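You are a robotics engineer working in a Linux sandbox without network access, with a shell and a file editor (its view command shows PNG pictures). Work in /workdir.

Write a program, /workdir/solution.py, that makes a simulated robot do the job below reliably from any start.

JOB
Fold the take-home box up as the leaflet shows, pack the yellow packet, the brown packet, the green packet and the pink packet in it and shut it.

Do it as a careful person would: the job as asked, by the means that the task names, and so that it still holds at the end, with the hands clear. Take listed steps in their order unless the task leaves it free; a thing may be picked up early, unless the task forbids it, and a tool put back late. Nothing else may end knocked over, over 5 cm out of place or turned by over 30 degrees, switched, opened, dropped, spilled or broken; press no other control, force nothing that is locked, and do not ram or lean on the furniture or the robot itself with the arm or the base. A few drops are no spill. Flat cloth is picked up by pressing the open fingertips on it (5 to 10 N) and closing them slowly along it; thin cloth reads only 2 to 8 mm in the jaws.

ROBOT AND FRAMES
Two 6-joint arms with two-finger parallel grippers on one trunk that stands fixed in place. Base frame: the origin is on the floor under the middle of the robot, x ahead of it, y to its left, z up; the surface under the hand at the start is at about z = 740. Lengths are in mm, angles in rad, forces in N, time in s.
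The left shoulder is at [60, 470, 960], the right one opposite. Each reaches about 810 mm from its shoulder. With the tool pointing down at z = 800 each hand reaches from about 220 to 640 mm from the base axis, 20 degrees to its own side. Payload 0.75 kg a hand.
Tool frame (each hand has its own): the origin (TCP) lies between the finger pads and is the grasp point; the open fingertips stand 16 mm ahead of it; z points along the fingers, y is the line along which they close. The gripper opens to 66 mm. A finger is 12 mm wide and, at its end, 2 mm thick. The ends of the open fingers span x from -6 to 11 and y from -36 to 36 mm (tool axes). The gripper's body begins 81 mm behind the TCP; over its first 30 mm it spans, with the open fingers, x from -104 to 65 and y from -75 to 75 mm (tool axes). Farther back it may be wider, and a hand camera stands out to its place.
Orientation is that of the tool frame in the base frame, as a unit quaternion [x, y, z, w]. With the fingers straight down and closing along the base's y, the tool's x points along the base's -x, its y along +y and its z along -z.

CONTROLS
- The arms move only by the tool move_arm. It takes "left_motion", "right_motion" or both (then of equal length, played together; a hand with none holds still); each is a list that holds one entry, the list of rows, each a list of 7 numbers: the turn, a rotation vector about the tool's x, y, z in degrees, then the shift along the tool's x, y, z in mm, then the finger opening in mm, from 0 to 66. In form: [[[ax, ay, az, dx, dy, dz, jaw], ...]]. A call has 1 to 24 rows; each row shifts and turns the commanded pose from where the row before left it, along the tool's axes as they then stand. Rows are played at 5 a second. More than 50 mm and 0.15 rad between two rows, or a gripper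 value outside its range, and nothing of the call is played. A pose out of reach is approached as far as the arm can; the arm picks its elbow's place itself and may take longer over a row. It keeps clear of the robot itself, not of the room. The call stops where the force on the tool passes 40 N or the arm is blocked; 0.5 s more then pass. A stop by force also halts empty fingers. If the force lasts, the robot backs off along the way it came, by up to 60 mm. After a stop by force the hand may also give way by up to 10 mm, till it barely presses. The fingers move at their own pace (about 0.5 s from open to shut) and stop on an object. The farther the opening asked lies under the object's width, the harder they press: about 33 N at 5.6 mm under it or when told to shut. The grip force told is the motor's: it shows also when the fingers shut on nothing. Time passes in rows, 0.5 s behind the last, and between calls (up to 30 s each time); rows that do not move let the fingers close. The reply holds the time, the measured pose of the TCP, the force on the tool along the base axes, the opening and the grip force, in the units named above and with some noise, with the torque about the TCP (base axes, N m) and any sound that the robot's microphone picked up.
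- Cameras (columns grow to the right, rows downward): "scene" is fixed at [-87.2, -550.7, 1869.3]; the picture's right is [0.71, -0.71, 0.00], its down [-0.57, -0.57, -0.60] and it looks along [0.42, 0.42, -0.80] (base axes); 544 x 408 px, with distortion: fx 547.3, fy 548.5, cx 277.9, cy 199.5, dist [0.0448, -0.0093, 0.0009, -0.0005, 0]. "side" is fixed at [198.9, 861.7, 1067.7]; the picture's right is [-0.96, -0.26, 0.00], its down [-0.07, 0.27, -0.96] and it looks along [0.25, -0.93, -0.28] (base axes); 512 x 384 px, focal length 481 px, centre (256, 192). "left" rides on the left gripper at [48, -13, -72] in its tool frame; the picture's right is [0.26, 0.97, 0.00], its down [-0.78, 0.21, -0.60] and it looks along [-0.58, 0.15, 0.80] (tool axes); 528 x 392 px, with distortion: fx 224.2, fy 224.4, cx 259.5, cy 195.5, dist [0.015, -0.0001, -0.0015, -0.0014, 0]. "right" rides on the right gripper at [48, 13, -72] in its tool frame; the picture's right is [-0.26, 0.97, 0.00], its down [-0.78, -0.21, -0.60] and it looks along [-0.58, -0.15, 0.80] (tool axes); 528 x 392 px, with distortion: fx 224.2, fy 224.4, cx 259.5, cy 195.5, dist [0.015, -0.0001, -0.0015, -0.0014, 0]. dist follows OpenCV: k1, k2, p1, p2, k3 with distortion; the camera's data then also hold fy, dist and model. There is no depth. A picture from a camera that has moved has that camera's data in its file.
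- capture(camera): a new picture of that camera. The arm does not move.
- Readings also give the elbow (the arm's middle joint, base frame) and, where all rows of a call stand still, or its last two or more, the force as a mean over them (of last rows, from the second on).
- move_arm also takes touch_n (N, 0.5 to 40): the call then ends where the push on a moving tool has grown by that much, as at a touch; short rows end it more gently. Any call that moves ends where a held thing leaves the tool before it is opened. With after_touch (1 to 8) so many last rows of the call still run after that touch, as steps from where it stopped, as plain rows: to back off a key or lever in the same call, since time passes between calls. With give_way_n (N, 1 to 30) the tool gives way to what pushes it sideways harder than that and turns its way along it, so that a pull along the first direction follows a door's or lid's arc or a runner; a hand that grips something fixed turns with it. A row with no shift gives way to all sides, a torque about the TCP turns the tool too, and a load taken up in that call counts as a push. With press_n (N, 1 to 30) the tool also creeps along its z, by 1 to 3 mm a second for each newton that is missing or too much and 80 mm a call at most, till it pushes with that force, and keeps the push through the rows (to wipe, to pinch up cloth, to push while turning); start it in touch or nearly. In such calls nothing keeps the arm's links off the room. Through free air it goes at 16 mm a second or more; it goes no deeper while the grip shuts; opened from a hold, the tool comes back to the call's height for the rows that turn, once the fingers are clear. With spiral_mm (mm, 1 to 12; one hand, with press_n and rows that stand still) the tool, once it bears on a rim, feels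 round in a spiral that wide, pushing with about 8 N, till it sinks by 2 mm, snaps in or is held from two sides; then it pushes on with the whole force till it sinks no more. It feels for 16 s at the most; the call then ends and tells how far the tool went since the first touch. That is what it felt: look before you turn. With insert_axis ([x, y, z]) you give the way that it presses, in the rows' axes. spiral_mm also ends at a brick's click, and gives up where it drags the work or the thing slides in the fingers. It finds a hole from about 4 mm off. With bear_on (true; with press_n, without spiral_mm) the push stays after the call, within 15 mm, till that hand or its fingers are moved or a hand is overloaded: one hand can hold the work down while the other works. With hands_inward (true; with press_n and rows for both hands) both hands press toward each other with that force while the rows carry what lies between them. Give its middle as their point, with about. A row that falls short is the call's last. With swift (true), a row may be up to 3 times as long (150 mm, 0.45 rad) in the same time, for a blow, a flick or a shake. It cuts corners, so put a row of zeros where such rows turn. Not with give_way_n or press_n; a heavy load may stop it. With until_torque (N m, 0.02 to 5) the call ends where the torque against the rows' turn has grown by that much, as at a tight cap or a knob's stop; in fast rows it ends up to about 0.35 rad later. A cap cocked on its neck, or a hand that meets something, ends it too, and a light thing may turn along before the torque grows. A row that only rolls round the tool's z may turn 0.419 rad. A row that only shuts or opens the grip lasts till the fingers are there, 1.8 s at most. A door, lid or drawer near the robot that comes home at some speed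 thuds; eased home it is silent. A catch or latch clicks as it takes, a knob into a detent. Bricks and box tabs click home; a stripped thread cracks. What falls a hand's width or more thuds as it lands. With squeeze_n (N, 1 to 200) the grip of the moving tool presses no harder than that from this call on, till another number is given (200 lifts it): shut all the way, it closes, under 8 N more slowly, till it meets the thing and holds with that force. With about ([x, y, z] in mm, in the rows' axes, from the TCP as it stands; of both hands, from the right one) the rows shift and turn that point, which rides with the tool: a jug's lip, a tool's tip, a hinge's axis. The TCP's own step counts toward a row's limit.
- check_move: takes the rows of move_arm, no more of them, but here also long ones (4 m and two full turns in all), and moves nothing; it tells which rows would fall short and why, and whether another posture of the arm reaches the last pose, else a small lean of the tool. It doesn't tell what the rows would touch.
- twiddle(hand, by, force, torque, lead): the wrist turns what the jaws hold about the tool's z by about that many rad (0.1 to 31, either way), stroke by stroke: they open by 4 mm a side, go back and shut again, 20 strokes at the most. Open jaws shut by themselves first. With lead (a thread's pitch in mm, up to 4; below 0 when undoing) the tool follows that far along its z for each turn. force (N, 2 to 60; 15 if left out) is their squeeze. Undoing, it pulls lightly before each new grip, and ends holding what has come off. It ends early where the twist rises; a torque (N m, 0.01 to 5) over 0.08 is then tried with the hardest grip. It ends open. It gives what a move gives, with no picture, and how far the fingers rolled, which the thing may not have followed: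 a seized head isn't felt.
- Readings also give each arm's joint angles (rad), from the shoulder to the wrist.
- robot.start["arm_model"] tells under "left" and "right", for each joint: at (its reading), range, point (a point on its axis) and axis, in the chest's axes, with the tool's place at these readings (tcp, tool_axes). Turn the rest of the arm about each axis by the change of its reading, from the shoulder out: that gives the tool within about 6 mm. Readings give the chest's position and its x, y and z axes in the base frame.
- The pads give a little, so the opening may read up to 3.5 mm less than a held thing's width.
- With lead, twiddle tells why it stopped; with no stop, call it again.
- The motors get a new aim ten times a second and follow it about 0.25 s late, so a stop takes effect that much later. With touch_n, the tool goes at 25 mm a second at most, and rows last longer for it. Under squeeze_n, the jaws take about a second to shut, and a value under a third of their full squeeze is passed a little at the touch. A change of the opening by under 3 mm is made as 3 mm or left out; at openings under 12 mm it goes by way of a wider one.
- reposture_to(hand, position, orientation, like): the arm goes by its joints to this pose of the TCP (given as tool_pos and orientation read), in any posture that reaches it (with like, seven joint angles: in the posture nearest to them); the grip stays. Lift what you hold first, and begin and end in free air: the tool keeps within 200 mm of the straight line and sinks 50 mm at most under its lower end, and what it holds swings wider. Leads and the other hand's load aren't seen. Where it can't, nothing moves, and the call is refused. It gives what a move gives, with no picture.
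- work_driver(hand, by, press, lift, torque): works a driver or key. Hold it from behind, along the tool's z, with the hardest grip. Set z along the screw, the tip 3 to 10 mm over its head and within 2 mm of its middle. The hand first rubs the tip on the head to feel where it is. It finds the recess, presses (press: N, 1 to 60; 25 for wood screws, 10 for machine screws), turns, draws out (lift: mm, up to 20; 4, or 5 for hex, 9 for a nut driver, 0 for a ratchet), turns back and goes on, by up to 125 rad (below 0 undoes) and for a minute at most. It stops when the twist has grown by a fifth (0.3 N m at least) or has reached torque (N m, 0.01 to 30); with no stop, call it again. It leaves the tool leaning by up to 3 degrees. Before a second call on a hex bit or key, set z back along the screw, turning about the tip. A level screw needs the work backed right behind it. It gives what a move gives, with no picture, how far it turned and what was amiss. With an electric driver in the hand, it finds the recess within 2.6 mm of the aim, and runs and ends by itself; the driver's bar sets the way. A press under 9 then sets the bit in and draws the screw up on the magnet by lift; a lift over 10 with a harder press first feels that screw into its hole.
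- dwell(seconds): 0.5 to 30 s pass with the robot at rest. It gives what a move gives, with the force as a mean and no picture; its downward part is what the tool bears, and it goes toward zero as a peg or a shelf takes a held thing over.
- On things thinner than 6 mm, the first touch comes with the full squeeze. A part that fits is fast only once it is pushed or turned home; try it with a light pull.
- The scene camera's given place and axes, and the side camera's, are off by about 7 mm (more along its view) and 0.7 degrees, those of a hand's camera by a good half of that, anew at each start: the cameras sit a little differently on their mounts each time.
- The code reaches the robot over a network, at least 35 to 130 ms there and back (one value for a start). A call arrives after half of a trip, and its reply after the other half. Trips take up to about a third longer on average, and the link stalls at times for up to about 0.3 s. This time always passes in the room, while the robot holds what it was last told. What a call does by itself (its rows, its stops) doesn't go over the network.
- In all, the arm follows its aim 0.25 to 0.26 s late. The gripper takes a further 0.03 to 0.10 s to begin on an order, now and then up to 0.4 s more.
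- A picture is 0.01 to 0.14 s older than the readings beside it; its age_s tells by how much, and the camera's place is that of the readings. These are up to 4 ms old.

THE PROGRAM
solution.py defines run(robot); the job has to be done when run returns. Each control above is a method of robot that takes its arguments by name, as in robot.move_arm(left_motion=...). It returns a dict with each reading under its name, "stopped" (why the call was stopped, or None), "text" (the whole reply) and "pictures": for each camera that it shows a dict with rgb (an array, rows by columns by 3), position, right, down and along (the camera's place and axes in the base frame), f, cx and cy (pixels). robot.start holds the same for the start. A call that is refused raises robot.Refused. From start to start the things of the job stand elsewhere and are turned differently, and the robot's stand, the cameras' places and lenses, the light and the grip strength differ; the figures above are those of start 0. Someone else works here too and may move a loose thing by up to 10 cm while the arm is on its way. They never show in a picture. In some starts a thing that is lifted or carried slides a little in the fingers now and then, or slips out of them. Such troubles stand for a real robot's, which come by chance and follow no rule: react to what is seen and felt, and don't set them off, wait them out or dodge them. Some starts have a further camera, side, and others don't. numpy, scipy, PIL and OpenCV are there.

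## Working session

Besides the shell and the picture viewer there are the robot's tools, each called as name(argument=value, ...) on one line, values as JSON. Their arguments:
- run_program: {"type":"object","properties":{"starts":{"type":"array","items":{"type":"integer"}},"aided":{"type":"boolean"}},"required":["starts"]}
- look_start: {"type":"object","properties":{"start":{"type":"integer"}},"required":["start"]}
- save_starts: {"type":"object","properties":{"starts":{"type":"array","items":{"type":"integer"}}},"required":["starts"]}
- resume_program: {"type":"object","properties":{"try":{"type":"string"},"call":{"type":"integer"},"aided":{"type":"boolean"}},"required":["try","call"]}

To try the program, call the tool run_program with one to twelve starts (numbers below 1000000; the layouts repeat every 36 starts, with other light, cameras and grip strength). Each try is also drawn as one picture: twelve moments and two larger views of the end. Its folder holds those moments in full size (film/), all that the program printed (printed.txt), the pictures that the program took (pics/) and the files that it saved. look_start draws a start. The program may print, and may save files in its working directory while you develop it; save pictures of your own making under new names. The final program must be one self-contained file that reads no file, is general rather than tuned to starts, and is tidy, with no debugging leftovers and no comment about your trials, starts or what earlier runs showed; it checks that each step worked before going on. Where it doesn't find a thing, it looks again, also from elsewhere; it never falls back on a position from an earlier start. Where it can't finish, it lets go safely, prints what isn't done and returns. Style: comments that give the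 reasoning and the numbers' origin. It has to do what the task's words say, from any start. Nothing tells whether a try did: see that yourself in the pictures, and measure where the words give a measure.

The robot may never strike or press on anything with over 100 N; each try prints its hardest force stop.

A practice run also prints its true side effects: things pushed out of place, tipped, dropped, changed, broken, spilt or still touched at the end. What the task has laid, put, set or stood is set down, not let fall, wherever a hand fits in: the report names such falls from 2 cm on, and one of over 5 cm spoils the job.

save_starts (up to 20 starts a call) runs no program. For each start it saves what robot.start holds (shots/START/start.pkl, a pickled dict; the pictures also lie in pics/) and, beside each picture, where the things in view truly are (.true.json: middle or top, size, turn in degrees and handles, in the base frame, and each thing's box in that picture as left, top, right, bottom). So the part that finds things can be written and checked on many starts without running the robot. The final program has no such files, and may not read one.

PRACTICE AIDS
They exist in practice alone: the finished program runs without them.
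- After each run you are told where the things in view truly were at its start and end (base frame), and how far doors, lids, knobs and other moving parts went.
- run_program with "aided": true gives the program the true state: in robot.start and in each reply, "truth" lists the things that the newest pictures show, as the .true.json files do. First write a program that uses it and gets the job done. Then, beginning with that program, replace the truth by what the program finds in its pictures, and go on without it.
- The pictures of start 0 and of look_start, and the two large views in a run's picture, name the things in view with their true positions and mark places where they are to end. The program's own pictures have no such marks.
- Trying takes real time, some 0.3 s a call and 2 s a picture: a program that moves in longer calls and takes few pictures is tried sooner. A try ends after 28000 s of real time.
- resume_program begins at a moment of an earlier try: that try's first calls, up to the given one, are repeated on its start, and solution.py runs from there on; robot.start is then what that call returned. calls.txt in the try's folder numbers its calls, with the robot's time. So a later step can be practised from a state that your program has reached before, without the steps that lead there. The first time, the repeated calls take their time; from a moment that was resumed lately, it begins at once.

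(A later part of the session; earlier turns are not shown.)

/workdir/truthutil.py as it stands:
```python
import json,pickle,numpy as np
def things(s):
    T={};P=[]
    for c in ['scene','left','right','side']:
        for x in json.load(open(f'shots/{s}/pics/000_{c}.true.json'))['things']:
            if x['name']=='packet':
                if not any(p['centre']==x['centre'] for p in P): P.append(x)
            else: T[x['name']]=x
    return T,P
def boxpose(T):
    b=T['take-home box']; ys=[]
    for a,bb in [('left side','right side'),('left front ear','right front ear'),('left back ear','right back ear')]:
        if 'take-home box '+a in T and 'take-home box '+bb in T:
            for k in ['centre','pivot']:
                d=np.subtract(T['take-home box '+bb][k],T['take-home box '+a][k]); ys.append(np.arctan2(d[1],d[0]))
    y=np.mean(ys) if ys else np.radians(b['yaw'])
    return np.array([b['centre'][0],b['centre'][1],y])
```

```bash
cd /workdir && cat src/9a_table.py
```

```text
# --------------------------------------------------------------------------- getting ready

# Where the middle of the box's base is to lie. For the near side it is farther off, or the left
# hand would meet the robot's body. Both wrists reach all four ears only at the second place. For
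# the lid the box is pulled to the right, so that the right hand can hold the lid down.
SIDE_PLACE, TRAY_PLACE, LID_PLACE = vec(402, 0, 0), vec(378, 0, 0), vec(388, -74, 0)
FETCH_BEYOND = 100.0                # at a greater y the blank is too far off for the right hand
HUB = vec(490, -230)                # open table between the packets, the leaflet and the box


class Bench(Rig):
    """The rig with what it knows of the table, and the handling of the packets."""

    def __init__(self, robot):
        super().__init__(robot)
        self.table = self.leaflet = None
        self.packets = {}           # the poses of those that lie on the table
        self.packed = []            # the colours of those in the box
        self.carrying = None        # the colour of the one in the right hand,
        self.grasp = self.taken = None          # how it is held, and the aim at which it was taken

    def stand_by(self, *arms):
        """Take hands up and aside, from where their cameras still watch the work."""
        aims = {self.left: viewing(leaning(35, 100), 380, 190, 380),
                self.right: viewing(leaning(30, -95), 420, -190, 330)}
        for arm in arms:
            self.rise(arm, 110)
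        away = {arm: aims[arm] for arm in arms if norm(ROOM.world(aims[arm].tip) - arm.aim.tip) > 15}
        if away:
            self.fly(away, ROOM)

    def watch(self, arm, lean, v, distance, name=None):
        """Look at the box, with one hand over a point of its middle line; and from other
        places too, as long as the named crease stays in doubt."""
        towards = 90 if arm is self.left else -90
        for less, farther, higher in ((0, 0, 0), (15, 25, 50), (0, -35, 25)):
            aim = viewing(leaning(lean - less, towards), 0, v + farther * np.sign(towards), distance + higher)
            self.rise(arm, min(aim.tip[2], 75))
            self.fly({arm: aim})
            self.look()
            if name not in self.doubts:
                return

    def find_blank(self):
        """Search the table for the flat blank, from one place after another."""
        for y in (200, 50, 350, -80):
            self.fly({self.left: viewing(across(0, 0), 420, y, 400),
                      self.right: viewing(leaning(20, -90), 470, -300, 370)}, ROOM)
            views = self.capture('scene', 'left', 'right')
            for view in views[:2]:
                box = Box(430, y - 70, 0)
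                search_place(box, view, 198, 48)
                self.cameras.places = [box.pose.copy()]
                if self.cameras.add(box, copy.copy(view), 2):
                    self.cameras.sightings.clear()
                    self.box = box
                    return views
        raise GiveUp("the flat box wasn't found")

    def calibrate(self, pairs, slack, views=()):
        """Sight the blank from pairs of aims (left, right), and solve for the calibration."""
        views = list(views)
        for left, right in pairs:
            aims = {arm: aim for arm, aim in ((self.left, left), (self.right, right)) if aim}
            self.fly(aims, ROOM)
            views += self.capture(*(arm.name for arm in aims))
        views += self.capture('scene')
        fitted = [view.camera for view in views if self.cameras.add(self.box, view, slack)]
        for arm in (self.left, self.right):
            if fitted.count(arm.name) < 2:
                raise Trouble(f"the {arm.name} hand's camera didn't see the flat box well")
            if arm.name not in self.cameras.corners:
                self.cameras.find_fingertips([view for view in views if view.camera == arm.name])
        self.box.pose = self.cameras.solve()
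        for view in views:
            self.cameras.locate(view)
        return views

    def survey(self):
        """Find the blank, calibrate on it, and find the table's edges, the leaflet and the packets."""
        views = self.find_blank()
        x, y = min(self.box.pose[0], 450), self.box.pose[1]
        views = self.calibrate(
            [(viewing(leaning(30, 100), x, y + 90, 310), viewing(across(0, 5), 430, min(y - 200, -150), 360)),
             (viewing(across(-15, 12), x, y + 140, 290), viewing(leaning(35, -100), x, y - 70, 310)),
             (viewing(leaning(10, 70), x, y + 200, 300), viewing(across(18, 12), x, y - 80, 290))], 11, views)
        self.table = find_table(views, self.box)
        self.leaflet = find_leaflet(views, self.box)
        self.spot_packets(views)

    def spot_packets(self, views, least=20):
        """Note the packets that are seen anew, or clearly seen to lie at least so far off."""
        for colour in COLOURS:
            if colour not in self.packed and colour != self.carrying:
                known = self.packets.get(colour)
                pose, share = find_packet(colour, views, known)
                if share > 0.4 if known is None else share > 0.6 and apart(pose, known) > least:
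                    self.packets[colour] = pose

    def look(self):
        super().look()
        self.spot_packets(self.views)

    def fitting(self, place, edge):
        """The place nearest to this one at which the near flap can be prised up: a fingertip that
        comes down just beyond the table's edge would catch on the table instead of the card."""
        xs = sorted(place[0] + np.arange(-4, 31, 2), key=lambda x: abs(x - place[0] - 0.1))
        return vec(next(x for x in xs if not -19 < self.table[0] - (x - edge) < 10), place[1], 0)

    def obstacles(self, colour=None):
        others = [packet_surface(pose) for c, pose in self.packets.items() if c != colour]
        return np.vstack([leaflet_points(self.leaflet, range(0, 300, 15), 30), box_rims(self.box), *others])

    def travel(self, goal):
        """Take the right hand to an aim in the room, by way of the hub if things stand between."""
        arm, obstacles = self.right, self.obstacles(self.carrying)
        tall = obstacles[obstacles[:, 2] > min(arm.aim.tip[2], goal.tip[2]) - 18]

        def gap(aim):
            swept = np.linalg.norm((tall - aim.tip)[:, :2], axis=1).min() - 70 if self.carrying else 99
            return min(hand_gap(aim, obstacles), swept)

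        def lead(path, **options):
            # A turning hand tilts the packet, whose low end has to keep its height all the same.
            dips = [max(aim.tip[2] - self.load(*aim[:2])[:, 2].min() - GRASP_HEIGHT - 1, 0) if self.carrying else 0 for aim in path]
            self.play({arm: [aim._replace(tip=aim.tip + UP * dip) for aim, dip in zip(path, dips)]}, **options)

        path = arm.swing(goal)
        if min(map(gap, path)) < min(15, gap(arm.aim) - 2, gap(goal) - 2):
            hub = vec(*HUB, max(arm.aim.tip[2], goal.tip[2]))
            lead(arm.line(arm.aim, arm.aim._replace(tip=hub), 40), still=0)
            lead(arm.swing(goal._replace(tip=hub)), still=0)
            path = arm.line(arm.aim, goal, 40)
        lead(path, learn=True)

    def load(self, tip, axes, slip=NONE):
        """The carried packet's corners, after it has slid along, up and pitched in the fingers."""
        level = axes @ leaning(self.grasp.lean, 0).T
        return (PACKET @ turn(V, slip[2]).T + vec(slip[0] - self.grasp.offset, 0, slip[1] + PACKET_MIDDLE - GRASP_HEIGHT)) @ level.T + tip

    def seek_packet(self, colour):
        """Look for a packet all over the table."""
        self.packets.pop(colour, None)
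        self.stand_by(self.left, self.right)
        for aim in (None, viewing(leaning(20, -90), 450, -300, 370), viewing(across(0, 15), 560, -150, 370),
                    viewing(leaning(30, -130), 540, -20, 340), viewing(across(0, 0), 330, -200, 370)):
            if aim:
                self.fly({self.right: aim}, ROOM)
            self.spot_packets(self.capture('right', 'left', 'scene'))
            if colour in self.packets:
                return
        raise GiveUp(f"the {colour} packet wasn't found")

    def pick(self, colour, choose):
        """Pick a packet up. choose(pose) plans that: it gives the grasp and the aims for taking
        and for putting, or None. Returns the aim for putting, if there was such a plan."""
        arm = self.right
        # The packet is looked at from nearer and nearer, since it may be moved meanwhile.
        backs = [70, 0]
        for _ in range(7):
            plan = choose(self.packets[colour])
            if not plan:
                return None
            self.grasp, take, put = plan
            if not backs:
                break
            self.rise(arm, 63 if norm((take.tip - arm.aim.tip)[:2]) < 60 else 110)
            self.travel(take._replace(tip=take.tip + UP * 50 - take.axes[:, 2] * backs[0], jaw=OPEN))
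            views = self.capture('right')
            pose, share = find_packet(colour, views, self.packets[colour])
            off = apart(pose, self.packets[colour])
            self.spot_packets(views, 0)     # the fingers have to pass between it and its neighbours
            if share < (0.2 if off < 15 else 0.4):
                self.seek_packet(colour)
                backs = [70, 0]
            else:
                self.packets[colour] = pose
                backs = backs[1:] if off < 15 else [70, 0]
        else:
            raise Trouble(f"the {colour} packet doesn't keep still")
        self.travel(take._replace(tip=take.tip + UP * 30))
        self.play({arm: arm.line(arm.aim, take, 12)})
        # 5 N hold the 16 g packet safely and stay under what dents or cracks food.
        self.grip(arm, 0, still=5, squeeze_n=5)
        self.carrying, self.taken = colour, take._replace(jaw=0.0)
        self.check_grip()
        return put._replace(jaw=0.0)

    def bring(self, put):
        """Carry the packet to above an aim: over other packets and, once it stands, the tray."""
        height = 74 if self.box['front wall'] > 5 else 48
        self.rise(self.right, height)
        self.check_grip()
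        self.travel(put._replace(tip=vec(*put.tip[:2], TABLE + height)))
        self.check_grip()

    def set_down(self, put):
        """Lower the packet, allowing for how far it has slid along between the fingers."""
        arm, colour = self.right, self.carrying
        view, = self.capture('right')
        slip, share = fit_outline(lambda x: self.load(*arm.pose(), x), NONE, vec(4, 3, 6),
                                  [Outline(view, packet_votes(view, colour))])
        along = put.axes @ leaning(self.grasp.lean, 0)[0]
        lowest = put._replace(tip=put.tip + UP - along * slip[0] * (share[0] > 0.5))
        self.play({arm: arm.line(arm.aim, lowest._replace(tip=lowest.tip + UP * 30), 20)}, learn=True)
        self.play({arm: arm.line(arm.aim, lowest, 8)})
        self.check_grip()
        self.let_go()
        self.packets[colour] = vec(*(put.tip - along * self.grasp.offset)[:2], heading(along))

    def has_packet(self):
        return self.carrying and self.right.width > 18      # rolled on its side, it is 24 mm wide

    def check_grip(self):
        if not self.has_packet():
            raise Trouble(f'the {self.carrying} packet is not in the hand')

    def let_go(self):
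        """Open just enough to free the packet, as its neighbours may lie close, and lift the hand."""
        arm = self.right
        self.grip(arm, arm.width + 7, still=3, squeeze_n=200)
        self.carrying = None
        self.rise(arm, 80)

    def park(self, colours, shapes, needed):
        """Move one of these packets to a place outside the given shapes from which it can be
        packed; as long as needed(pose) says so, since someone else may move it first."""
        def choose(pose):
            obstacles = self.obstacles(colour)
            takes = ways_to_take(self.right, pose, obstacles) if colour not in colours or needed(pose) else []
            for place, (grasp, take) in itertools.product(places, takes):
                put = way_to_put(self.right, grasp, take, place, obstacles)
                if put:
                    return grasp, take, put
            return None

        # On a tight table it may take another order, or another packet has to make room first.
        # Failing that, any one that can be moved is.
        orders = [colours[k:] + colours[:k] for k in range(len(colours))]
        orders += [[c, *colours] for c in self.packets if c not in colours] + [[c] for c in colours]
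        for order in orders:
            colour = order[0]
            places = parking_places(shapes, [self.packets[c] for c in order],
                                    [pose for c, pose in self.packets.items() if c not in order],
                                    self.table, self.leaflet, self.right.pivot[0])
            if choose(self.packets[colour]):
                break
        else:
            raise Trouble(f'no way to move the {colours[0]} packet aside')
        self.stand_by(self.left)
        put = self.pick(colour, choose)
        if put:
            self.bring(put)
            self.set_down(put)

    def drag(self, goal):
        """Slide the blank under the shut fingertips, which grip card (0.55) better than it grips
        the table (0.45). It takes two hands, far apart, to turn it."""
        leans = {self.left: leaning(28, 105), self.right: leaning(35, -115)}
        self.stand_by(self.right)
        self.watch(self.left, 30, 60, 240)
        start, obstacles = self.box.pose, self.obstacles()

        def stroke(arm, spots, end):
            for v in spots:
                first, last = (Aim(Place(*pose).world(V * v), leans[arm], 0) for pose in (start, end))
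                if (descent_gap(first, obstacles) > 6 and first.tip[0] > self.table[0] + 20
                        and can_reach(arm, first) and can_reach(arm, last)):
                    return v, last.tip
            return None

        end = goal + UP * 0.15 * (goal - start)     # the fingertips creep, by about that much of a turn
        strokes = {self.left: stroke(self.left, (230, 190, 150), end),
                   self.right: stroke(self.right, (-108, -60, -20), end)}
        if start[1] > FETCH_BEYOND or not all(strokes.values()):
            end = halfway(start, goal)      # pulled from ahead of its middle, it trails truly
            strokes = {self.left: stroke(self.left, (-40, 0, 40, 80), end)}
        if not all(strokes.values()):
            raise GiveUp('the box lies out of reach')
        forces = {}
        for arm, (v, tip) in strokes.items():
            # Pushed away from its shoulder, a hand digs in by itself.
            outward = (tip - self.box.world(V * v)) @ unit((tip - arm.pivot[0]) * [1, 1, 0])
            forces[arm] = np.interp(outward, [0, 20], [15, 9])
            self.hold(arm, 0, v, self.box.axes.T @ leans[arm], forces[arm])
            arm.holding = False
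        self.box.pose = end.copy()
        for part in range(3):       # the later parts make up for what the soft arms lag
            ways = {arm: (tip - arm.pose()[0]) * [1, 1, 0] for arm, (_, tip) in strokes.items()}
            longest = max(map(norm, ways.values()))
            if longest < 4:
                break
            steps = np.linspace(0, 1, int(longest / 8) + 2)
            self.play({arm: [arm.aim._replace(tip=arm.aim.tip + way * t,
                                              push=arm.aim.push + 0.3 * forces[arm] * unit(way) * (part == 0))
                             for t in steps] for arm, way in ways.items()}, still=2)
        self.play({arm: self.raised(arm, 75) for arm in strokes}, still=0)
        self.stand_by(self.right)
        self.watch(self.left, 30, 60, 240)

    def fine_calibration(self):
        """Sight the blank once more from close by, with the wrists turned as in the work."""
        x, y = self.box.pose[:2]
        self.cameras.places.append(self.box.pose.copy())
        self.rise(self.right, 110)
        self.calibrate([(viewing(across(-12, 15), x, y + 230, 210), viewing(leaning(35, -90), x, y - 20, 200)),
                        (viewing(leaning(5, 45), x, y + 170, 220), viewing(across(12, 10), x, y - 70, 200)),
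                        (viewing(leaning(30, 90), x, y + 80, 200), viewing(leaning(5, -40), x, y - 140, 230))], 2)
```

```bash
cd /workdir && cat src/4_see.py
```

```text
# ------------------------------------------------------------------------------ seeing the box
# Colours are compared as logarithms, so that a camera's cast and gain become a mere offset:
# warm (red over blue), green (green over the other two) and light.

WARM, GREEN, LIGHT = range(3)
VIEW_SPREAD = (0.7, 0.002)          # mm and rad by which a calibrated view may still be off


class View:
    """A picture without its lens distortion, and the place that it was taken from."""

    def __init__(self, camera, picture):
        self.camera = camera
        self.focal = vec(picture['f'], picture.get('fy', picture['f']))
        self.centre = vec(picture['cx'], picture['cy'])
        self.position = vec(*picture['position'])
        self.axes = squared([picture['right'], picture['down'], picture['along']])
        lens = np.eye(3)
        lens[:2] = np.c_[np.diag(self.focal), self.centre]
        rgb = cv2.undistort(np.ascontiguousarray(picture['rgb'], np.uint8), lens,
                            vec(*picture.get('dist', [0] * 5)))
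        logs = np.log(cv2.GaussianBlur(rgb.astype(np.float32), (0, 0), 0.6) + 6)
        self.tone = logs @ np.float32([[1, -0.5, 1 / 3], [0, 1, 1 / 3], [-1, -0.5, 1 / 3]])
        self.clear = None
        # Until the card's own tone is known, that of the brighter part of the picture stands in.
        self.balance(np.float32([0.25, 0, np.percentile(self.tone[..., LIGHT], 92)]))

    def balance(self, white):
        """Take tones relative to `white`, and mark the robot: it is dark and has no colour."""
        self.white = white + getattr(self, 'white', 0)
        self.tone = self.tone - np.float32(white)
        warm, green, light = self.tone.transpose(2, 0, 1)
        robot = (light < -0.7 - np.clip(8 * (warm + 0.03), 0, 0.4 + 0.8 * abs(warm))) & (abs(green) < 0.15)
        robot = cv2.morphologyEx(robot.astype(np.uint8), cv2.MORPH_OPEN, np.ones((4, 4)))
        self.clear = 1 - cv2.dilate(robot, np.ones((5, 5))).astype(np.float32)
        self.clear[:3] = self.clear[-3:] = self.clear[:, :3] = self.clear[:, -3:] = 0

    def pixels(self, points):
        rays = (points - self.position) @ self.axes
        return rays[..., :2] / np.maximum(rays[..., 2:], 1e-3) * self.focal + self.centre

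    def move(self, shift, spin):
        self.position, self.axes = self.position + shift, rot(spin) @ self.axes


def sample(image, pixels):
    """The image's values at an array of pixels; zero outside it."""
    flat = np.clip(pixels, -9, 9999).reshape(-1, 2).astype(np.float32)
    padded = np.resize(flat, (len(flat) // 512 + 1, 512, 2))            # remap wants a picture
    values = cv2.remap(image, padded, None, cv2.INTER_LINEAR).reshape(-1, *image.shape[2:])
    return values[:len(flat)].reshape(pixels.shape[:-1] + image.shape[2:])


def dots(a, b):
    return (a * b).sum(-1)


def units(rows):
    return rows / (np.linalg.norm(rows, axis=-1, keepdims=True) + 1e-9)


def hidden(points, eye, turns, shifts):
    """Which points have one of the box's panels between them and the eye."""
    eyes = np.einsum('pji,pj->pi', turns, eye - shifts)[:, None]
    local = (points - shifts[:, None]) @ turns
    above, eye_above = local[..., 2] - MID, eyes[..., 2] - MID
    share = above / np.where(above == eye_above, 1, above - eye_above)
    hit = (local + (eyes - local) * share[..., None])[..., :2]
    within = (hit @ FENCE_OUT < FENCE_AT + 0.5).all(-1)
    return (within & (above * eye_above < 0) & (abs(above) > CARD - 0.4)).any(0)


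Edges = namedtuple('Edges', 'points panel pixels normal slope scale cut')


def visible_edges(box, view, chosen=None):
    """The box's edge marks that the view should show, each on the rim of the face that it sees.
    With each go the outward normal in the picture and the pixels that it moves per mm."""
    turns, shifts = box.frames()
    index = np.arange(len(MARK_AT)) if chosen is None else np.flatnonzero(chosen[MARK_PANEL])
    panel, cut = MARK_PANEL[index], MARK_CUT[index]
    points = np.einsum('mij,mj->mi', turns[panel], MARK_AT[index]) + shifts[panel]
    out, inner = np.einsum('mij,mj->mi', turns[panel], MARK_OUT[index]), turns[panel, :, 2]
    along, sight = np.cross(inner, out), units(view.position - points)
    facing = dots(inner, sight)
    # A folded crease shows only where it is the box's outline: one of its panels turns its
    # outside to the camera and the other doesn't.
    parent = turns[PARENT[panel], :, 2]
    keep = cut | ((facing * dots(parent, sight) < 0) & (dots(inner, parent) < 0.85))
    round_side = units(np.cross(along, sight))
    round_side *= -np.sign(dots(round_side, inner + parent))[:, None]
    side = np.where(cut[:, None], inner * np.sign(facing)[:, None], round_side)
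    points = points + MID * side
    out = np.where(cut[:, None], out, round_side)
    pixels = view.pixels(points)
    keep &= sample(view.clear, pixels) > 0.99
    keep[keep] = ~hidden(points[keep], view.position, turns, shifts)
    points, pixels = points[keep], pixels[keep]
    steps = view.pixels(points[:, None] + np.eye(3) * 0.1) - pixels[:, None]
    tangent = np.einsum('mik,mi->mk', steps, along[keep]) * 10
    normal = units(tangent[:, ::-1] * [1, -1])
    slope = np.einsum('mik,mk->mi', steps, normal) * 10
    flip = np.where(dots(slope, out[keep]) < 0, -1, 1)[:, None]
    return Edges(points, panel[keep], pixels, normal * flip, slope * flip,
                 np.linalg.norm(tangent, axis=1), cut[keep])


def edge_profiles(view, edges, reach):
    """Offsets along each mark's normal, and at each the strength of a step off the card and how
    far that is to be believed (0 to 1)."""
    offsets = np.arange(-reach - 2.5, reach + 2.6, 0.5)
    line = edges.pixels[:, None] + offsets[:, None] * edges.normal[:, None]
    tangent = edges.normal[:, None, ::-1] * [1, -1] * np.clip(2 * edges.scale, 1, 4)[:, None, None]
    tone = sum(sample(view.tone, line + k * tangent) for k in (-1, 0, 1)) / 3
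    inside, step = tone[:, :-10], tone[:, 3:-7] - tone[:, 7:-3]
    # What lies beyond the card is nearly always warmer (wood) or darker (the cut, a shadow).
    weight = np.where(step * [-1, 1, 1] > 0, np.float32([1.5, 1.5, 1]), np.float32([0.5, 1.5, 0.35]))
    strength = np.linalg.norm(step * weight, axis=-1)
    # Card in shadow is lit by the table, and so is warmer.
    tint = np.maximum(inside[..., WARM] + 0.35 * np.minimum(inside[..., LIGHT], 0), 0)
    card = 1 / (1 + (tint / 0.22) ** 4 + (inside[..., GREEN] / 0.15) ** 4)
    clear = sample(view.clear, line)
    belief = strength ** 2 / (strength ** 2 + 0.13 ** 2) * (0.2 + 0.8 * card) * clear[:, 5:-5]
    return offsets[5:-5], strength, belief


def edge_offsets(view, edges, reach):
    """For each mark the offset in pixels to the likeliest edge, and the belief in it."""
    offsets, strength, belief = edge_profiles(view, edges, reach + 0.5)
    left, middle, right = strength[:, :-2], strength[:, 1:-1], strength[:, 2:]
    peaks = np.where((middle >= left) & (middle > right), belief[:, 1:-1], 0)
    best = np.arange(len(peaks)), (peaks * np.exp(-0.5 * (offsets[1:-1] / reach) ** 2)).argmax(1)
    bend = np.minimum(left[best] - 2 * middle[best] + right[best], -1e-6)
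    return offsets[1:-1][best[1]] + np.clip(0.25 * (left[best] - right[best]) / bend, -0.3, 0.3), peaks[best]


def edge_worth(edges):
    """Marks that crowd within a few pixels of each other count as one."""
    return np.clip(edges.scale * MARK_SPACING / 4, 0, 1)


def support(box, views, chosen=None, reach=1.0):
    """How much of the expected edges the views do show, and how much they should."""
    found = expected = 0.0
    for view in views:
        edges = visible_edges(box, view, chosen)
        worth = edge_worth(edges)
        found += worth @ edge_offsets(view, edges, reach)[1]
        expected += worth.sum()
    return found, expected


def align(box, views, spread, view_spread, reaches, chosen=None):
    """Move the box, its creases and the views until the edges fit (damped Gauss-Newton, with the
    search along the normals repeated over shrinking reaches). The spreads say how far each may
    be off. Returns the information matrix of the pictures alone."""
    spread = np.r_[spread, np.tile(np.repeat(view_spread, 3), len(views))]
    prior, moved = np.diag(1 / spread ** 2), np.zeros(len(spread))
    for reach in reaches:
        turns, shifts = box.frames()
        hinges = np.einsum('pij,pj->pi', turns, HINGE)[1:]
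        pivots = (np.einsum('pij,pj->pi', turns, CREASE) + shifts)[1:]
        slopes, offsets, weights = [], [], []
        for k, view in enumerate(views):
            edges = visible_edges(box, view, chosen)
            offset, belief = edge_offsets(view, edges, reach)
            slope, g = np.zeros((len(offset), len(spread))), edges.slope
            slope[:, :2] = g[:, :2]
            slope[:, 2] = np.radians(np.cross(edges.points - box.origin, g)[:, 2])
            lever = np.cross(edges.points[:, None] - pivots, g[:, None])
            slope[:, 3:STATE] = np.radians(dots(lever, hinges)) * CARRIES[1:, edges.panel].T
            slope[:, STATE + 6 * k:][:, :6] = -np.c_[g, np.cross(edges.points - view.position, g)]
            slopes.append(slope)
            offsets.append(offset)
            weights.append(belief ** 2 * edge_worth(edges))
        slope, offset, weight = map(np.concatenate, (slopes, offsets, weights))
        step = np.zeros(len(spread))
        for noise in np.maximum(reach * vec(0.6, 0.4, 0.3, 0.25), 0.7):
            # Neighbouring marks share their errors, so that about four count as one.
            trust = 0.25 * weight / noise ** 2 / (1 + ((offset - slope @ step) / noise) ** 2) ** 2
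            information = slope.T @ (trust[:, None] * slope)
            step = np.linalg.solve(information + prior, slope.T @ (trust * offset) - prior @ moved)
        moved += step
        box.pose += step[:3]
        box.angles[1:] += step[3:STATE]
        for view, change in zip(views, step[STATE:].reshape(-1, 6)):
            view.move(change[:3], change[3:])
    return information


def outline_contrast(view, inner, outer):
    """A coarse measure of fit: the table beside the card is warmer than it, by about 0.37."""
    a, b = view.pixels(inner), view.pixels(outer)
    warm = cv2.GaussianBlur(view.tone[..., WARM], (0, 0), 1.0)
    step = np.clip(sample(warm, b) - sample(warm, a), -0.2, 0.33) - 0.08
    return (step * sample(view.clear, a) * sample(view.clear, b)).sum(-1)


def outline_pairs(box, view, gap):
    """Points that far inside and outside the edges that the view would show against the table."""
    everything = copy.copy(view)
    everything.clear = np.ones_like(view.clear)
    edges = visible_edges(box, everything)
    sight = units(edges.points - view.position)
    outward = units(edges.slope - sight * dots(edges.slope, sight)[:, None]) * gap
    beyond = edges.points + outward
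    beyond = view.position + (beyond - view.position) * ((TABLE - 9 - view.position[2]) / (beyond - view.position)[:, 2:])
    free = ~hidden(beyond, view.position, *box.frames())
    return (edges.points - outward)[free][::3], (edges.points + outward)[free][::3]


def search_place(box, view, reach, yaw_reach):
    """Try the box all over a part of the table; leave it at the best place and tell the score."""
    inner, outer = (box.local(points) for points in outline_pairs(box, view, 8.0))
    grid = np.array([(x, y, 0) for x in np.arange(-reach, reach + 1, 9.0)
                     for y in np.arange(-reach, reach + 1, 9.0)])[:, None]
    best = -np.inf, box.pose
    for yaw in box.pose[2] + np.arange(-yaw_reach, yaw_reach + 1, 3.0):
        place = Place(*box.pose[:2], yaw)
        scores = outline_contrast(view, place.world(inner) + grid, place.world(outer) + grid)
        if scores.max() > best[0]:
            best = scores.max(), place.pose + grid[scores.argmax(), 0]
    box.pose = best[1]
    return best[0]


def search_turn(box, view, reach):
    """Turn a view whose bearing is up to `reach` degrees off, till it sees the box in its place."""
    inner, outer = (points - view.position for points in outline_pairs(box, view, 6.0))
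    steps = np.arange(-reach, reach + 0.1, 1.0)
    spins = np.radians([(a, b, c) for a in steps for b in steps for c in steps[::3]]) @ view.axes.T
    turns = Rotation.from_rotvec(spins).as_matrix()
    scores = outline_contrast(view, inner @ turns + view.position, outer @ turns + view.position)
    view.move(NONE, spins[scores.argmax()])


def card_tone(box, view):
    """The tone of the flat blank where it is well lit, or None if too little of it shows."""
    pixels = view.pixels(box.world([(u, v, CARD) for u in range(-75, 76, 15) for v in range(-160, 290, 15)]))
    tones = sample(view.tone, pixels)[sample(view.clear, pixels) > 0.99]
    if len(tones) < 30:
        return None
    return np.median(tones[tones[:, LIGHT] >= np.median(tones[:, LIGHT])], axis=0)


# Creases whose angles are searched together, as the one's panel hides in the other's error.
PAIRS = [('front wall', 'inner wall'), ('back wall', 'lid')]


def moving_with(name):
    """The panels that tell a crease's angle. Ears are left out: they are searched on their own."""
    return CARRIES[NAMES.index(name)] & np.array([n == name or not n.endswith('ear') for n in NAMES])


def scan(box, views, ranges):
    """Try creases at all angles of their ranges, and leave them as the views bear out best."""
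    own, guess = moving_with(next(iter(ranges))), box.angles.copy()
    step = 2.5 * len(ranges)            # mm at the panel's far edge

    def score(angles):
        for name, angle in zip(ranges, angles):
            box[name] = angle
        if 'inner wall' in ranges:      # the narrow wall top can't be told apart; it goes along
            box['wall top'] = box['inner wall']
        found, expected = support(box, views, own, 0.6 * step)
        return found - 0.35 * expected - 0.01 * norm(box.angles - guess)

    def choices(name):
        parts = np.array(NAMES)[moving_with(name)]
        lever = sum(PANELS[n].length for n in parts if n == name or not n.endswith('wing'))
        lever *= 2 if name == 'inner wall' else 1
        return np.arange(ranges[name][0], ranges[name][1] + 1, np.degrees(step / lever))

    score(max(itertools.product(*map(choices, ranges)), key=score))


def track(box, views, doubts):
    """Fit the box's place and angles to calibrated views; `doubts` names the creases that have
    been moved, each with the range it may be in. Returns how well the views bear the fit out,
    and the doubts that they leave."""
    guess = box.angles.copy()
    firm = (guess == 0) | np.isin(NAMES, list(LOCKED)) & box.locked     # never bent, or held fast
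    spread = np.r_[12, 12, 3, np.where(firm[1:], 1e-6, 3)]
    certain = ~CARRIES[[NAMES.index(name) for name in doubts]].any(0)
    align(box, views, spread, VIEW_SPREAD, (12, 8, 5, 3), certain)
    aligned = box.angles.copy()
    groups = [pair for pair in PAIRS if set(pair) <= set(doubts)]
    groups += [(name,) for name in NAMES if name in doubts and not any(name in g for g in groups)]
    for group in groups:
        scan(box, views, {name: doubts[name] for name in group})
    spread[3:][(box.angles != aligned)[1:]] = 5
    align(box, views, spread, VIEW_SPREAD, (4, 3, 2, 2))
    box.angles[1:] = np.where(spread[3:] < 1, guess[1:], box.angles[1:])
    left = {}
    for group in groups:
        found, expected = support(box, views, moving_with(group[0]))
        if found < max(5, 0.45 * expected):
            left.update({name: doubts[name] for name in group})
            box.angles = np.where(moving_with(group[0]), guess, box.angles)
    found, expected = support(box, views)
    return found / max(expected, 60), left
```

```bash
cd /workdir && python3 lg.py 073_start37 | sed -n '/raise the lid/,$p' | cut -c1-220 | head -50; cat t17.py; cat lib.py | head -80
```

```text
STEP call 421 t690 raise the lid 
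  LOOK 428 q=0.69 [387.6 -73.8 0.5] err[6.6 6.2 0.9] 
  LOOK 439 q=0.67 [387.7 -75.5 0.3] err[6.7 4.5 0.9] bw=15(19) l=5? fl=54(57)
STEP call 439 t719 raise the lid 
  LOOK 448 q=0.57 [388.7 -75.2 0.2] err[7.7 4.8 0.5] bw=55(40)* l=-2?
STEP call 448 t740 look into the tray 
  LOOK 454 q=0.44 [388.1 -75.1 0.3] err[7.1 4.9 0.6] 
STEP call 454 t749 pack the yellow packet 
  LOOK 467 q=0.45 [386.2 -72.7 0.3] err[5.2 7.3 0.6] bw=54(40)* fwg=95
  SLIP 470 Grasp(lean=10, skew=0, tilt=0, offset=0, opening=54)
STEP call 472 t781 look into the tray 
  LOOK 477 q=0.45 [389.1 -75.2 0.4] err[7.1 5.8 0.7] 
STEP call 477 t788 pack the brown packet 
  LOOK 489 q=0.50 [387.4 -77.3 0.2] err[5.4 3.7 0.6] bw=54(40)*
  SLIP 492 Grasp(lean=10, skew=0, tilt=0, offset=0, opening=54)
STEP call 494 t814 look into the tray 
  LOOK 499 q=0.44 [389.5 -75.1 0.4] err[7.5 5.9 0.7] 
STEP call 499 t822 pack the green packet 
     !! 509 stopped in row 4 (right hand): the held thing left the tool; the commanded pose is now the measured one ['stopped in r
>> Trouble when trying to pack the green packet: stopped in row 4 (right hand): the held thing left the tool; the commanded pose is now the measured one
  LOOK 517 q=0.42 [390.0 -77.1 0.6] err[8.0 3.9 1.0] bw=54(39)* l=-2(6)*
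STEP call 517 t860 look into the tray 
  LOOK 521 q=0.44 [389.4 -75.2 0.4] err[7.4 5.8 0.7] 
STEP call 521 t863 pack the green packet 
     !! 530 stopped in row 4 (right hand): the held thing left the tool; the commanded pose is now the measured one ['stopped in r
>> Trouble when trying to pack the green packet: stopped in row 4 (right hand): the held thing left the tool; the commanded pose is now the measured one
  LOOK 538 q=0.43 [390.1 -77.1 0.6] err[8.1 3.9 0.9] bw=55(39)* l=-1(6)*
STEP call 538 t898 look into the tray 
  LOOK 542 q=0.45 [389.6 -75.2 0.4] err[7.6 5.8 0.7] 
STEP call 542 t902 pack the green packet 
  LOOK 562 q=0.40 [387.6 -74.2 0.3] err[5.6 6.8 0.6] bw=56(40)*
  SLIP 565 Grasp(lean=38, skew=24, tilt=0, offset=0, opening=54)
STEP call 567 t948 look into the tray 
  LOOK 571 q=0.44 [389.7 -75.5 0.4] err[7.7 5.5 0.7] 
STEP call 571 t950 pack the pink packet 
  LOOK 584 q=0.33 [389.7 -75.5 0.4] err[7.7 5.5 0.7] bw=56(40)* the box doesn't show clearly
>> Trouble when trying to pack the pink packet: the box doesn't show clearly
  SLIP 588 Grasp(lean=20, skew=12, tilt=0, offset=0, opening=54)
  LOOK 598 q=0.43 [390.7 -77.1 0.3] err[8.7 3.9 0.6] bw=56(39)*
STEP call 598 t996 look into the tray 
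  LOOK 602 q=0.43 [389.8 -75.5 0.4] err[7.8 5.5 0.7] 
STEP call 602 t999 pack the pink packet 
  LOOK 615 q=0.31 [389.8 -75.5 0.4] err[7.8 5.5 0.7] bw=56(40)* the box doesn't show clearly
>> Trouble when trying to pack the pink packet: the box doesn't show clearly
  SLIP 619 Grasp(lean=20, skew=0, tilt=0, offset=0, opening=54)
  LOOK 629 q=0.43 [390.9 -77.0 0.2] err[8.9 4.0 0.6] bw=55(39)*
STEP call 629 t1045 look into the tray 
  LOOK 633 q=0.45 [389.8 -75.7 0.4] err[7.8 5.3 0.8] 
STEP call 633 t1049 pack the pink packet 
  LOOK 646 q=0.33 [389.8 -75.7 0.4] err[7.8 5.3 0.8] bw=55(40)* the box doesn't show clearly
from lib import *
ims=[]
for a in sys.argv[1:]:
    run,n=a.split(':'); d=loadlook(run,int(n)); print(a,cmp(d['G'],d['T']),d['doubts'])
    b=d['G']; V=[copy.copy(v) for v in d['V']]; align(copy.deepcopy(b),V,np.full(STATE,1e-3),VIEW_SPREAD,(3,2,2))
    ims+=[draw(b,v,z=1.2 if v.camera!='scene' else 2.2,crop=(630,470),label=a+v.camera) for v in V]
show(ims,3)
import glob,pickle,json,time,sys,os
os.environ['OPENBLAS_NUM_THREADS']='1'
for _f in sorted(glob.glob('/workdir/src/*.py')): exec(compile(open(_f).read(),_f,'exec'))
from truthutil import things,boxpose
np.set_printoptions(suppress=True,precision=2,linewidth=200)
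def shot(s): return pickle.load(open(f'/workdir/shots/{s}/start.pkl','rb'))
def rgbof(view):
    L=(view.tone+view.white)@np.linalg.inv(np.float32([[1,-0.5,1/3],[0,1,1/3],[-1,-0.5,1/3]]))
    return np.clip(np.exp(L)-6,0,255).astype(np.uint8)
def draw(box,view,z=2,crop=None,label=''):
    im=rgbof(view); im[...,2]=np.where(view.clear<.5,np.maximum(im[...,2],110),im[...,2]); im=cv2.resize(im,None,fx=z,fy=z,interpolation=cv2.INTER_CUBIC)
    if box is not None:
        e=visible_edges(box,view); o,b=edge_offsets(view,e,1.0)
        for p,k in zip(e.pixels,b): cv2.circle(im,tuple(((p+.5)*z).round().astype(int).tolist()),1,(0,255,0) if k>.5 else (255,255,0) if k>.2 else (255,0,0),-1)
    if crop:
        c=np.clip(((view.pixels(box.world(vec(0,60,0))))*z).astype(int)-np.array(crop)//2,0,np.array(im.shape[1::-1])-crop); im=im[c[1]:c[1]+crop[1],c[0]:c[0]+crop[0]]
    im=np.ascontiguousarray(im if view.camera=='scene' else im[::-1,::-1]); cv2.putText(im,label,(3,14),0,.5,(255,0,0),2); return im
def show(ims,cols,f='/workdir/v/m.png'):
    h=max(i.shape[0] for i in ims); w=max(i.shape[1] for i in ims); W=np.zeros((h*((len(ims)+cols-1)//cols),w*cols,3),np.uint8)
    for k,i in enumerate(ims): W[h*(k//cols):][:i.shape[0],w*(k%cols):][:,:i.shape[1]]=i
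    cv2.imwrite(f,W[...,::-1])
from PIL import Image
def short(n): return ''.join(w[0] for w in n.split()) + ('g' if 'wing' in n else 'l' if n == 'flap' else '')
def mkbox(pose,angles): b=Box(*pose); b.angles=np.array(angles,float); return b
import functools
@functools.cache
def picmap(run):
    calls=[int(l.split()[0]) for l in open(f'/workdir/runs/{run}/calls.txt') if l.split()[-1]=='capture']
    pics=sorted((f[:-4] for f in glob.glob(f'/workdir/runs/{run}/pics/*.png') if '/000_' not in f),key=lambda f:int(f.split('/')[-1].split('_')[0]))
    return dict(zip(calls[::-1],pics[::-1]))
def mkview(run,r):
    f=picmap(run)[r['call']]; assert f.endswith(r['camera'])
    p=json.load(open(f+'.json')); p['rgb']=np.array(Image.open(f+'.png').convert('RGB'))
    v=View(r['camera'],p); v.balance(r['white']-v.white); v.position,v.axes,v.told=r['position'],r['axes'],r['told']; return v
def loadlook(run,n):
    d=pickle.load(open(f'/workdir/runs/{run}/look_{n:03d}.pkl','rb'))
    d['V']=[mkview(run,r) for r in d['views']]; d['P']=mkbox(*d['prior']); d['G']=mkbox(*d['got'])
    if d['truth']: d['T']=mkbox(*d['truth'][:2]); d['T'].fresh=d['truth'][2]
    return d
def cmp(b,T): return ' '.join(f'{short(k)}={b[k]:.0f}'+(('' if abs(b[k]-T[k])<2.5 else f'({T[k]:.0f})'+'*'*int(abs(b[k]-T[k])>7)) if k in T.fresh else '?') for k in NAMES if abs(b[k])>=1 or abs(T[k])>=2)
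def unplain(x):
    if type(x) is dict and '__c' in x:
        o = object.__new__(globals()[x['__c']]); o.__dict__.update({k: unplain(v) for k, v in x.items() if k != '__c'}); return o
    if type(x) is dict and '__t' in x: return globals()[x['__t']](*[unplain(v) for v in x['v']])
    if type(x) in (list, tuple): return type(x)(unplain(v) for v in x)
    if type(x) is dict: return {k: unplain(v) for k, v in x.items()}
    return x
def loadjob(run,n):
    d=pickle.load(open(f'/workdir/runs/{run}/job_{n:03d}.pkl','rb')); job=object.__new__(Job); job.__dict__.update(unplain(d['job'])); job.cameras.arms={'left':job.left,'right':job.right}; return job
```

```bash
cd /workdir && python3 t17.py 073_start37:448 073_start37:584
```

```text
073_start37:448 ns=90 nfe=90 nbe=84 fs=90 ffe=90 fbe=83 fw=90 wt=84(81) iw=95(98) bw=55(40)* l=-2? nwg=88? fwg=92? fl=54(57) {'back wall': (0, 70), 'lid': (-8, 30), 'flap': (30, 100)}
073_start37:584 ns=90 nfe=90 nbe=84 fs=90 ffe=90? fbe=85 fw=90 wt=84(81) iw=95(98) bw=56(40)* l=-1? nwg=88(90) fwg=95? fl=54? {'flap': (30, 100)}
```

View /workdir/v/m.png

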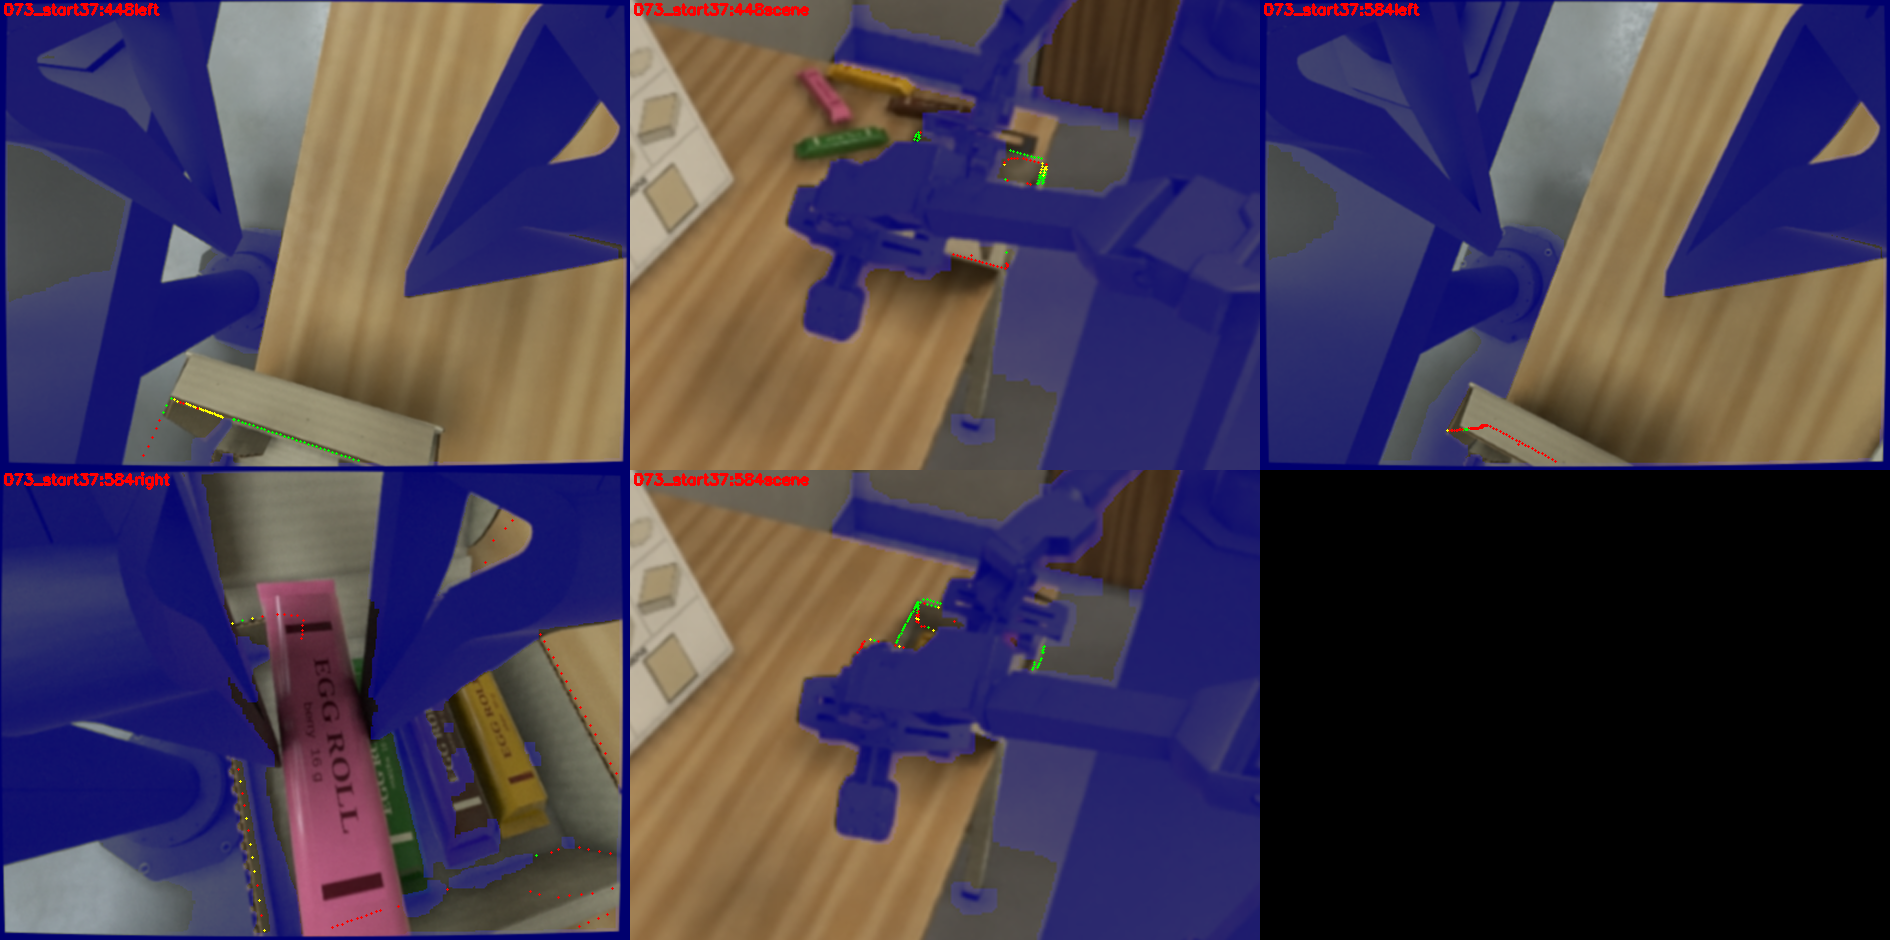

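```bash
cd /workdir && sed -n 1,175p src/9b_fold.py
```

```text
# ------------------------------------------------------------------------------------- folding
# A crease springs back to about 0.57 of the farthest that it was bent, once that was held for
# some seconds; so each is bent well past its place.

SET = 0.57
# For each short flap: the angles at which it may rest, and how hard it resists at its edge (N).
# The lid's flap has to stay short of square: springing against the front wall, it holds the lid.
Flap = namedtuple('Flap', 'low best high resistance')
FLAPS = {'far side': Flap(83, 89, 96, 6.0), 'near side': Flap(83, 89, 96, 6.0),
         'far wing': Flap(84, 89, 100, 6.0), 'near wing': Flap(84, 89, 100, 6.0),
         'flap': Flap(48, 57, 67, 6.0)}
Hinge = namedtuple('Hinge', 'point out length')


class Folder(Bench):
    def __init__(self, robot):
        super().__init__(robot)
        self.farthest = {}          # how far each short flap has been bent

    def reached(self, arm, hinge):
        """The angle of a flap that the outer finger is pushing, from where that finger is."""
        axes = self.box.axes.T @ arm.pose()[1]
        tip = self.tip(arm) + finger(axes, hinge.out, arm.width) - hinge.point
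        return heading([tip @ hinge.out, tip[2]]) + np.degrees(MID / np.hypot(tip @ hinge.out, tip[2]))

    def prise(self, arm, holder, hinge, axes, press, lift, top):
        """Lift a flap off the table. No finger fits under it, so the inner face of one presses on
        its edge, towards the crease, and takes it up by friction; slowly at first, or it slips."""
        point, out, length = hinge
        offset = finger(axes, out, OPEN, corner=True)
        start = point + out * length - UP * MID - offset
        self.rise(arm, 70)
        self.fly({arm: Aim(start + out * 8 + UP * 70, axes, OPEN)})
        self.go(arm, start + out * 8 + UP * 10, step=25, learn=True)
        self.go(arm, Aim(start + out * 8, push=-UP * 6), step=5)
        felt = UP * np.clip(self.tip(arm)[2] - start[2], -4, 4)      # where the table is

        def at(angle, force):
            along, ahead = arc(out, UP, angle)
            return Aim(point + along * length - ahead * MID - offset + felt,
                       push=ahead * force - along * np.interp(angle, [8, 18], [14, press]))

        down = -UP * (1.5 if out @ (V - U) > 0 else 4)      # going away from its shoulder, it digs in by itself
        arm.lifting = True
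        self.go(arm, Aim(start + out * 7 + felt, push=down), Aim(start + felt, push=down - out * 6), step=3, still=0)
        self.play({arm: self.path(arm, *[Aim(start + felt, push=down - out * f) for f in (10, 15)]),
                   holder: self.braced(holder, out * 0.55 * press, 2)})
        arm.lifting = False
        shares = [0, 0.012, 0.024, 0.05, 0.07, 0.11, 0.14, 0.19, 0.24, 0.33, 0.43, 0.52, 0.62, 0.71, 0.81, 0.9]
        forces = lift * np.interp(shares, [0, 0.012, 0.024, 0.05, 0.24, 0.52], [-0.3, 0, 0, 0.2, 0.7, 1])
        self.go(arm, *[at(top * share, force) for share, force in zip(shares, forces)], still=0)
        for _ in range(4):
            tip = self.tip(arm) + offset - felt - point
            radius = np.hypot(tip @ out, tip[2])
            angle = heading([tip @ out, tip[2]]) + np.degrees(MID / length)
            if angle > top - 4 or radius < length - 10:         # there, or slipped off
                break
            lift += min(2, 0.15 * (top - angle))
            self.go(arm, at(top, lift), still=0)
        self.wait(1)
        self.play({arm: self.path(arm, self.box.local(arm.aim.tip) + out * 12, start + out * 10 + UP * 40),
                   holder: self.braced(holder, NONE)}, still=0)

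    def bend(self, arm, holder, hinge, axes, now, top, resistance):
        """Get a finger behind a lifted flap and push it over to `top`; returns how far it went."""
        point, out, length = hinge
        tilt = np.degrees(np.arcsin(-np.sign(axes[:, 1] @ out) * axes[2, 1])) + 4    # of the inner face
        face = arc(UP, out, tilt)[0]
        first = np.clip(now - 5, 12, 40) if now < 45 else now - 22

        def at(angle, extra=0.0):
            # First the flap's edge rides on the finger's face, then the fingertip on the flap.
            along, ahead = arc(out, UP, angle)
            steep = angle >= 90 - tilt
            lap = np.interp(angle, [50, 80], [min(length * np.sin(np.radians(first)) - 3, 12), 9])
            jaw = np.interp(angle, [40, 90], [OPEN, 16])
            if now < 45:
                force = resistance * length / (length - lap * steep) * np.clip((angle - first) / 18, 0, 1)
                inward = np.interp(angle, [30, 65], [8, 0])
            else:           # a crease that is already bent is soft up to where it was
                force, inward = resistance * np.clip((angle - now) / (now / SET - now), 0, 1), 0
            tip = point + along * length - ahead * MID - (along if steep else face) * lap
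            return Aim(tip - finger(axes, out, jaw, angle < 50), axes, jaw, ahead * (force + extra) - along * inward)

        start = at(first)._replace(push=NONE)
        self.rise(arm, 70)
        self.fly({arm: start._replace(tip=start.tip + out * 9 + UP * 60)})
        self.go(arm, start.tip + out * 7, step=15, learn=True)
        self.play({arm: self.path(arm, start._replace(push=-out * 2 * (now < 45)), at(first), step=4),
                   holder: self.braced(holder, out * 5, 4)}, still=0)
        slowly = first + vec(2, 5, 9, 14, 20, 27, 34, 41)
        angles = np.r_[slowly, np.arange(slowly[-1] + 13, top - 26, 14), top - 22, top - 16]
        self.go(arm, *[at(angle) for angle in angles if angle <= top - 16])
        # The rest by feel, since the soft arm is either behind or ahead of its aim.
        aim, extra, angle = top - 16, 0.0, self.reached(arm, hinge)
        gain = 0.1
        for _ in range(9):
            lack = top - angle
            if lack < 2.5:
                break
            extra += min(5, gain * lack) * (aim >= top)
            aim = min(aim + 0.8 * lack, top)
            self.go(arm, at(aim, extra))
            angle = self.reached(arm, hinge)
            gain = min(0.8, gain * 2) if top - angle > 0.5 * lack else gain
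        self.wait(2)
        angle = self.reached(arm, hinge)
        offset = finger(axes, out, 16)
        back = [point + arc(out, UP, a)[0] * (length - 2) - offset for a in np.linspace(top, min(85, SET * top), 4)]
        self.play({arm: self.path(arm, *back, back[-1] + out * 8 + UP * 35), holder: self.braced(holder, NONE)},
                  still=0)
        return angle

    def unbend(self, arm, hinge, axes, now, rest):
        """Push a flap that stands too far in outwards. Coming back from q it rests at 1.37 q + 9."""
        point, out, length = hinge

        def at(angle):
            along, ahead = arc(out, UP, angle)
            return Aim(point + along * (length - 9) + ahead * MID - finger(axes, -out, 30), axes, 30,
                       -ahead * np.interp(now - angle, [0, 35], [0, 3]))

        start, last = at(max(now, 90) + 20), (rest - 9) / 1.37
        self.rise(arm, 70)
        self.fly({arm: start._replace(tip=start.tip + UP * 50)})
        self.go(arm, start, step=20, learn=True)
        self.go(arm, *[at(angle) for angle in np.linspace(now, last, 6)])
        self.wait(2)
        self.go(arm, at(now), start, still=0)

    def raise_flap(self, name):
        """Take a side, a wing or the lid's flap a stage nearer to its angle."""
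        left, right, flap, panel = self.left, self.right, FLAPS[name], PANELS[name]
        side = name.endswith('side')
        spot, over = ((5, -5), 20) if side else ((0, 200), 240)
        if not right.holding:
            self.rise(left, 75)
            self.fly({left: viewing(leaning(40, 90), 0, over + 30, 250)})
        if self.hold(right, *spot, leaning(35, -85) if side else leaning(36, -92), 20):
            self.look()
        now = self.box[name]
        # The push goes through the holding fingertips, or the box would turn about them; the
        # hands then pass each other by a finger's breadth.
        u, v = self.tip(right)[:2] + [0, 17 if now < 10 else 35]
        if name == 'flap':
            point, axes = vec(u, *panel.crease[1:]), across(-12, 15)
        else:
            s = panel.out[0]
            point, axes = vec(panel.crease[0], v, MID), turn(V, 7 * s) @ leaning(30 if s > 0 else 20, 90)
        hinge = Hinge(point, panel.out, panel.length)
        if now < 10:
            self.expect(name, 16, 0, 40)
            self.prise(left, right, hinge, axes, *((14, 5.5) if side else (15, 6.2)), 44)
        elif now < flap.low:
            self.expect(name, flap.best, 10, 115)
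            for ear in ('front ear', 'back ear') if side else ():
                ear = name.replace('side', ear)
                self.expect(ear, self.box[ear] or -38, -60, 110)    # the table bends it back
            top = flap.best / SET
            if now > 45:
                top = min(self.farthest.get(name, now / SET) + (flap.best - now) / SET, 168)
            self.farthest[name] = self.bend(left, right, hinge, axes, now, top, flap.resistance)
        else:
            self.expect(name, flap.best, 30, 125)
            self.unbend(left, hinge, axes, now, flap.best)
        self.watch(left, 40, over, 230, name)

    def fold_ear(self, name):
        """Pinch an ear from above and swing it in about its crease. Pushing wouldn't do, as the
        side that carries it is softer than it is."""
        front = 'front' in name
        arm, holder = (self.right, self.left) if front else (self.left, self.right)
        view = arm, 30, -112 if front else 112, 235, name
```

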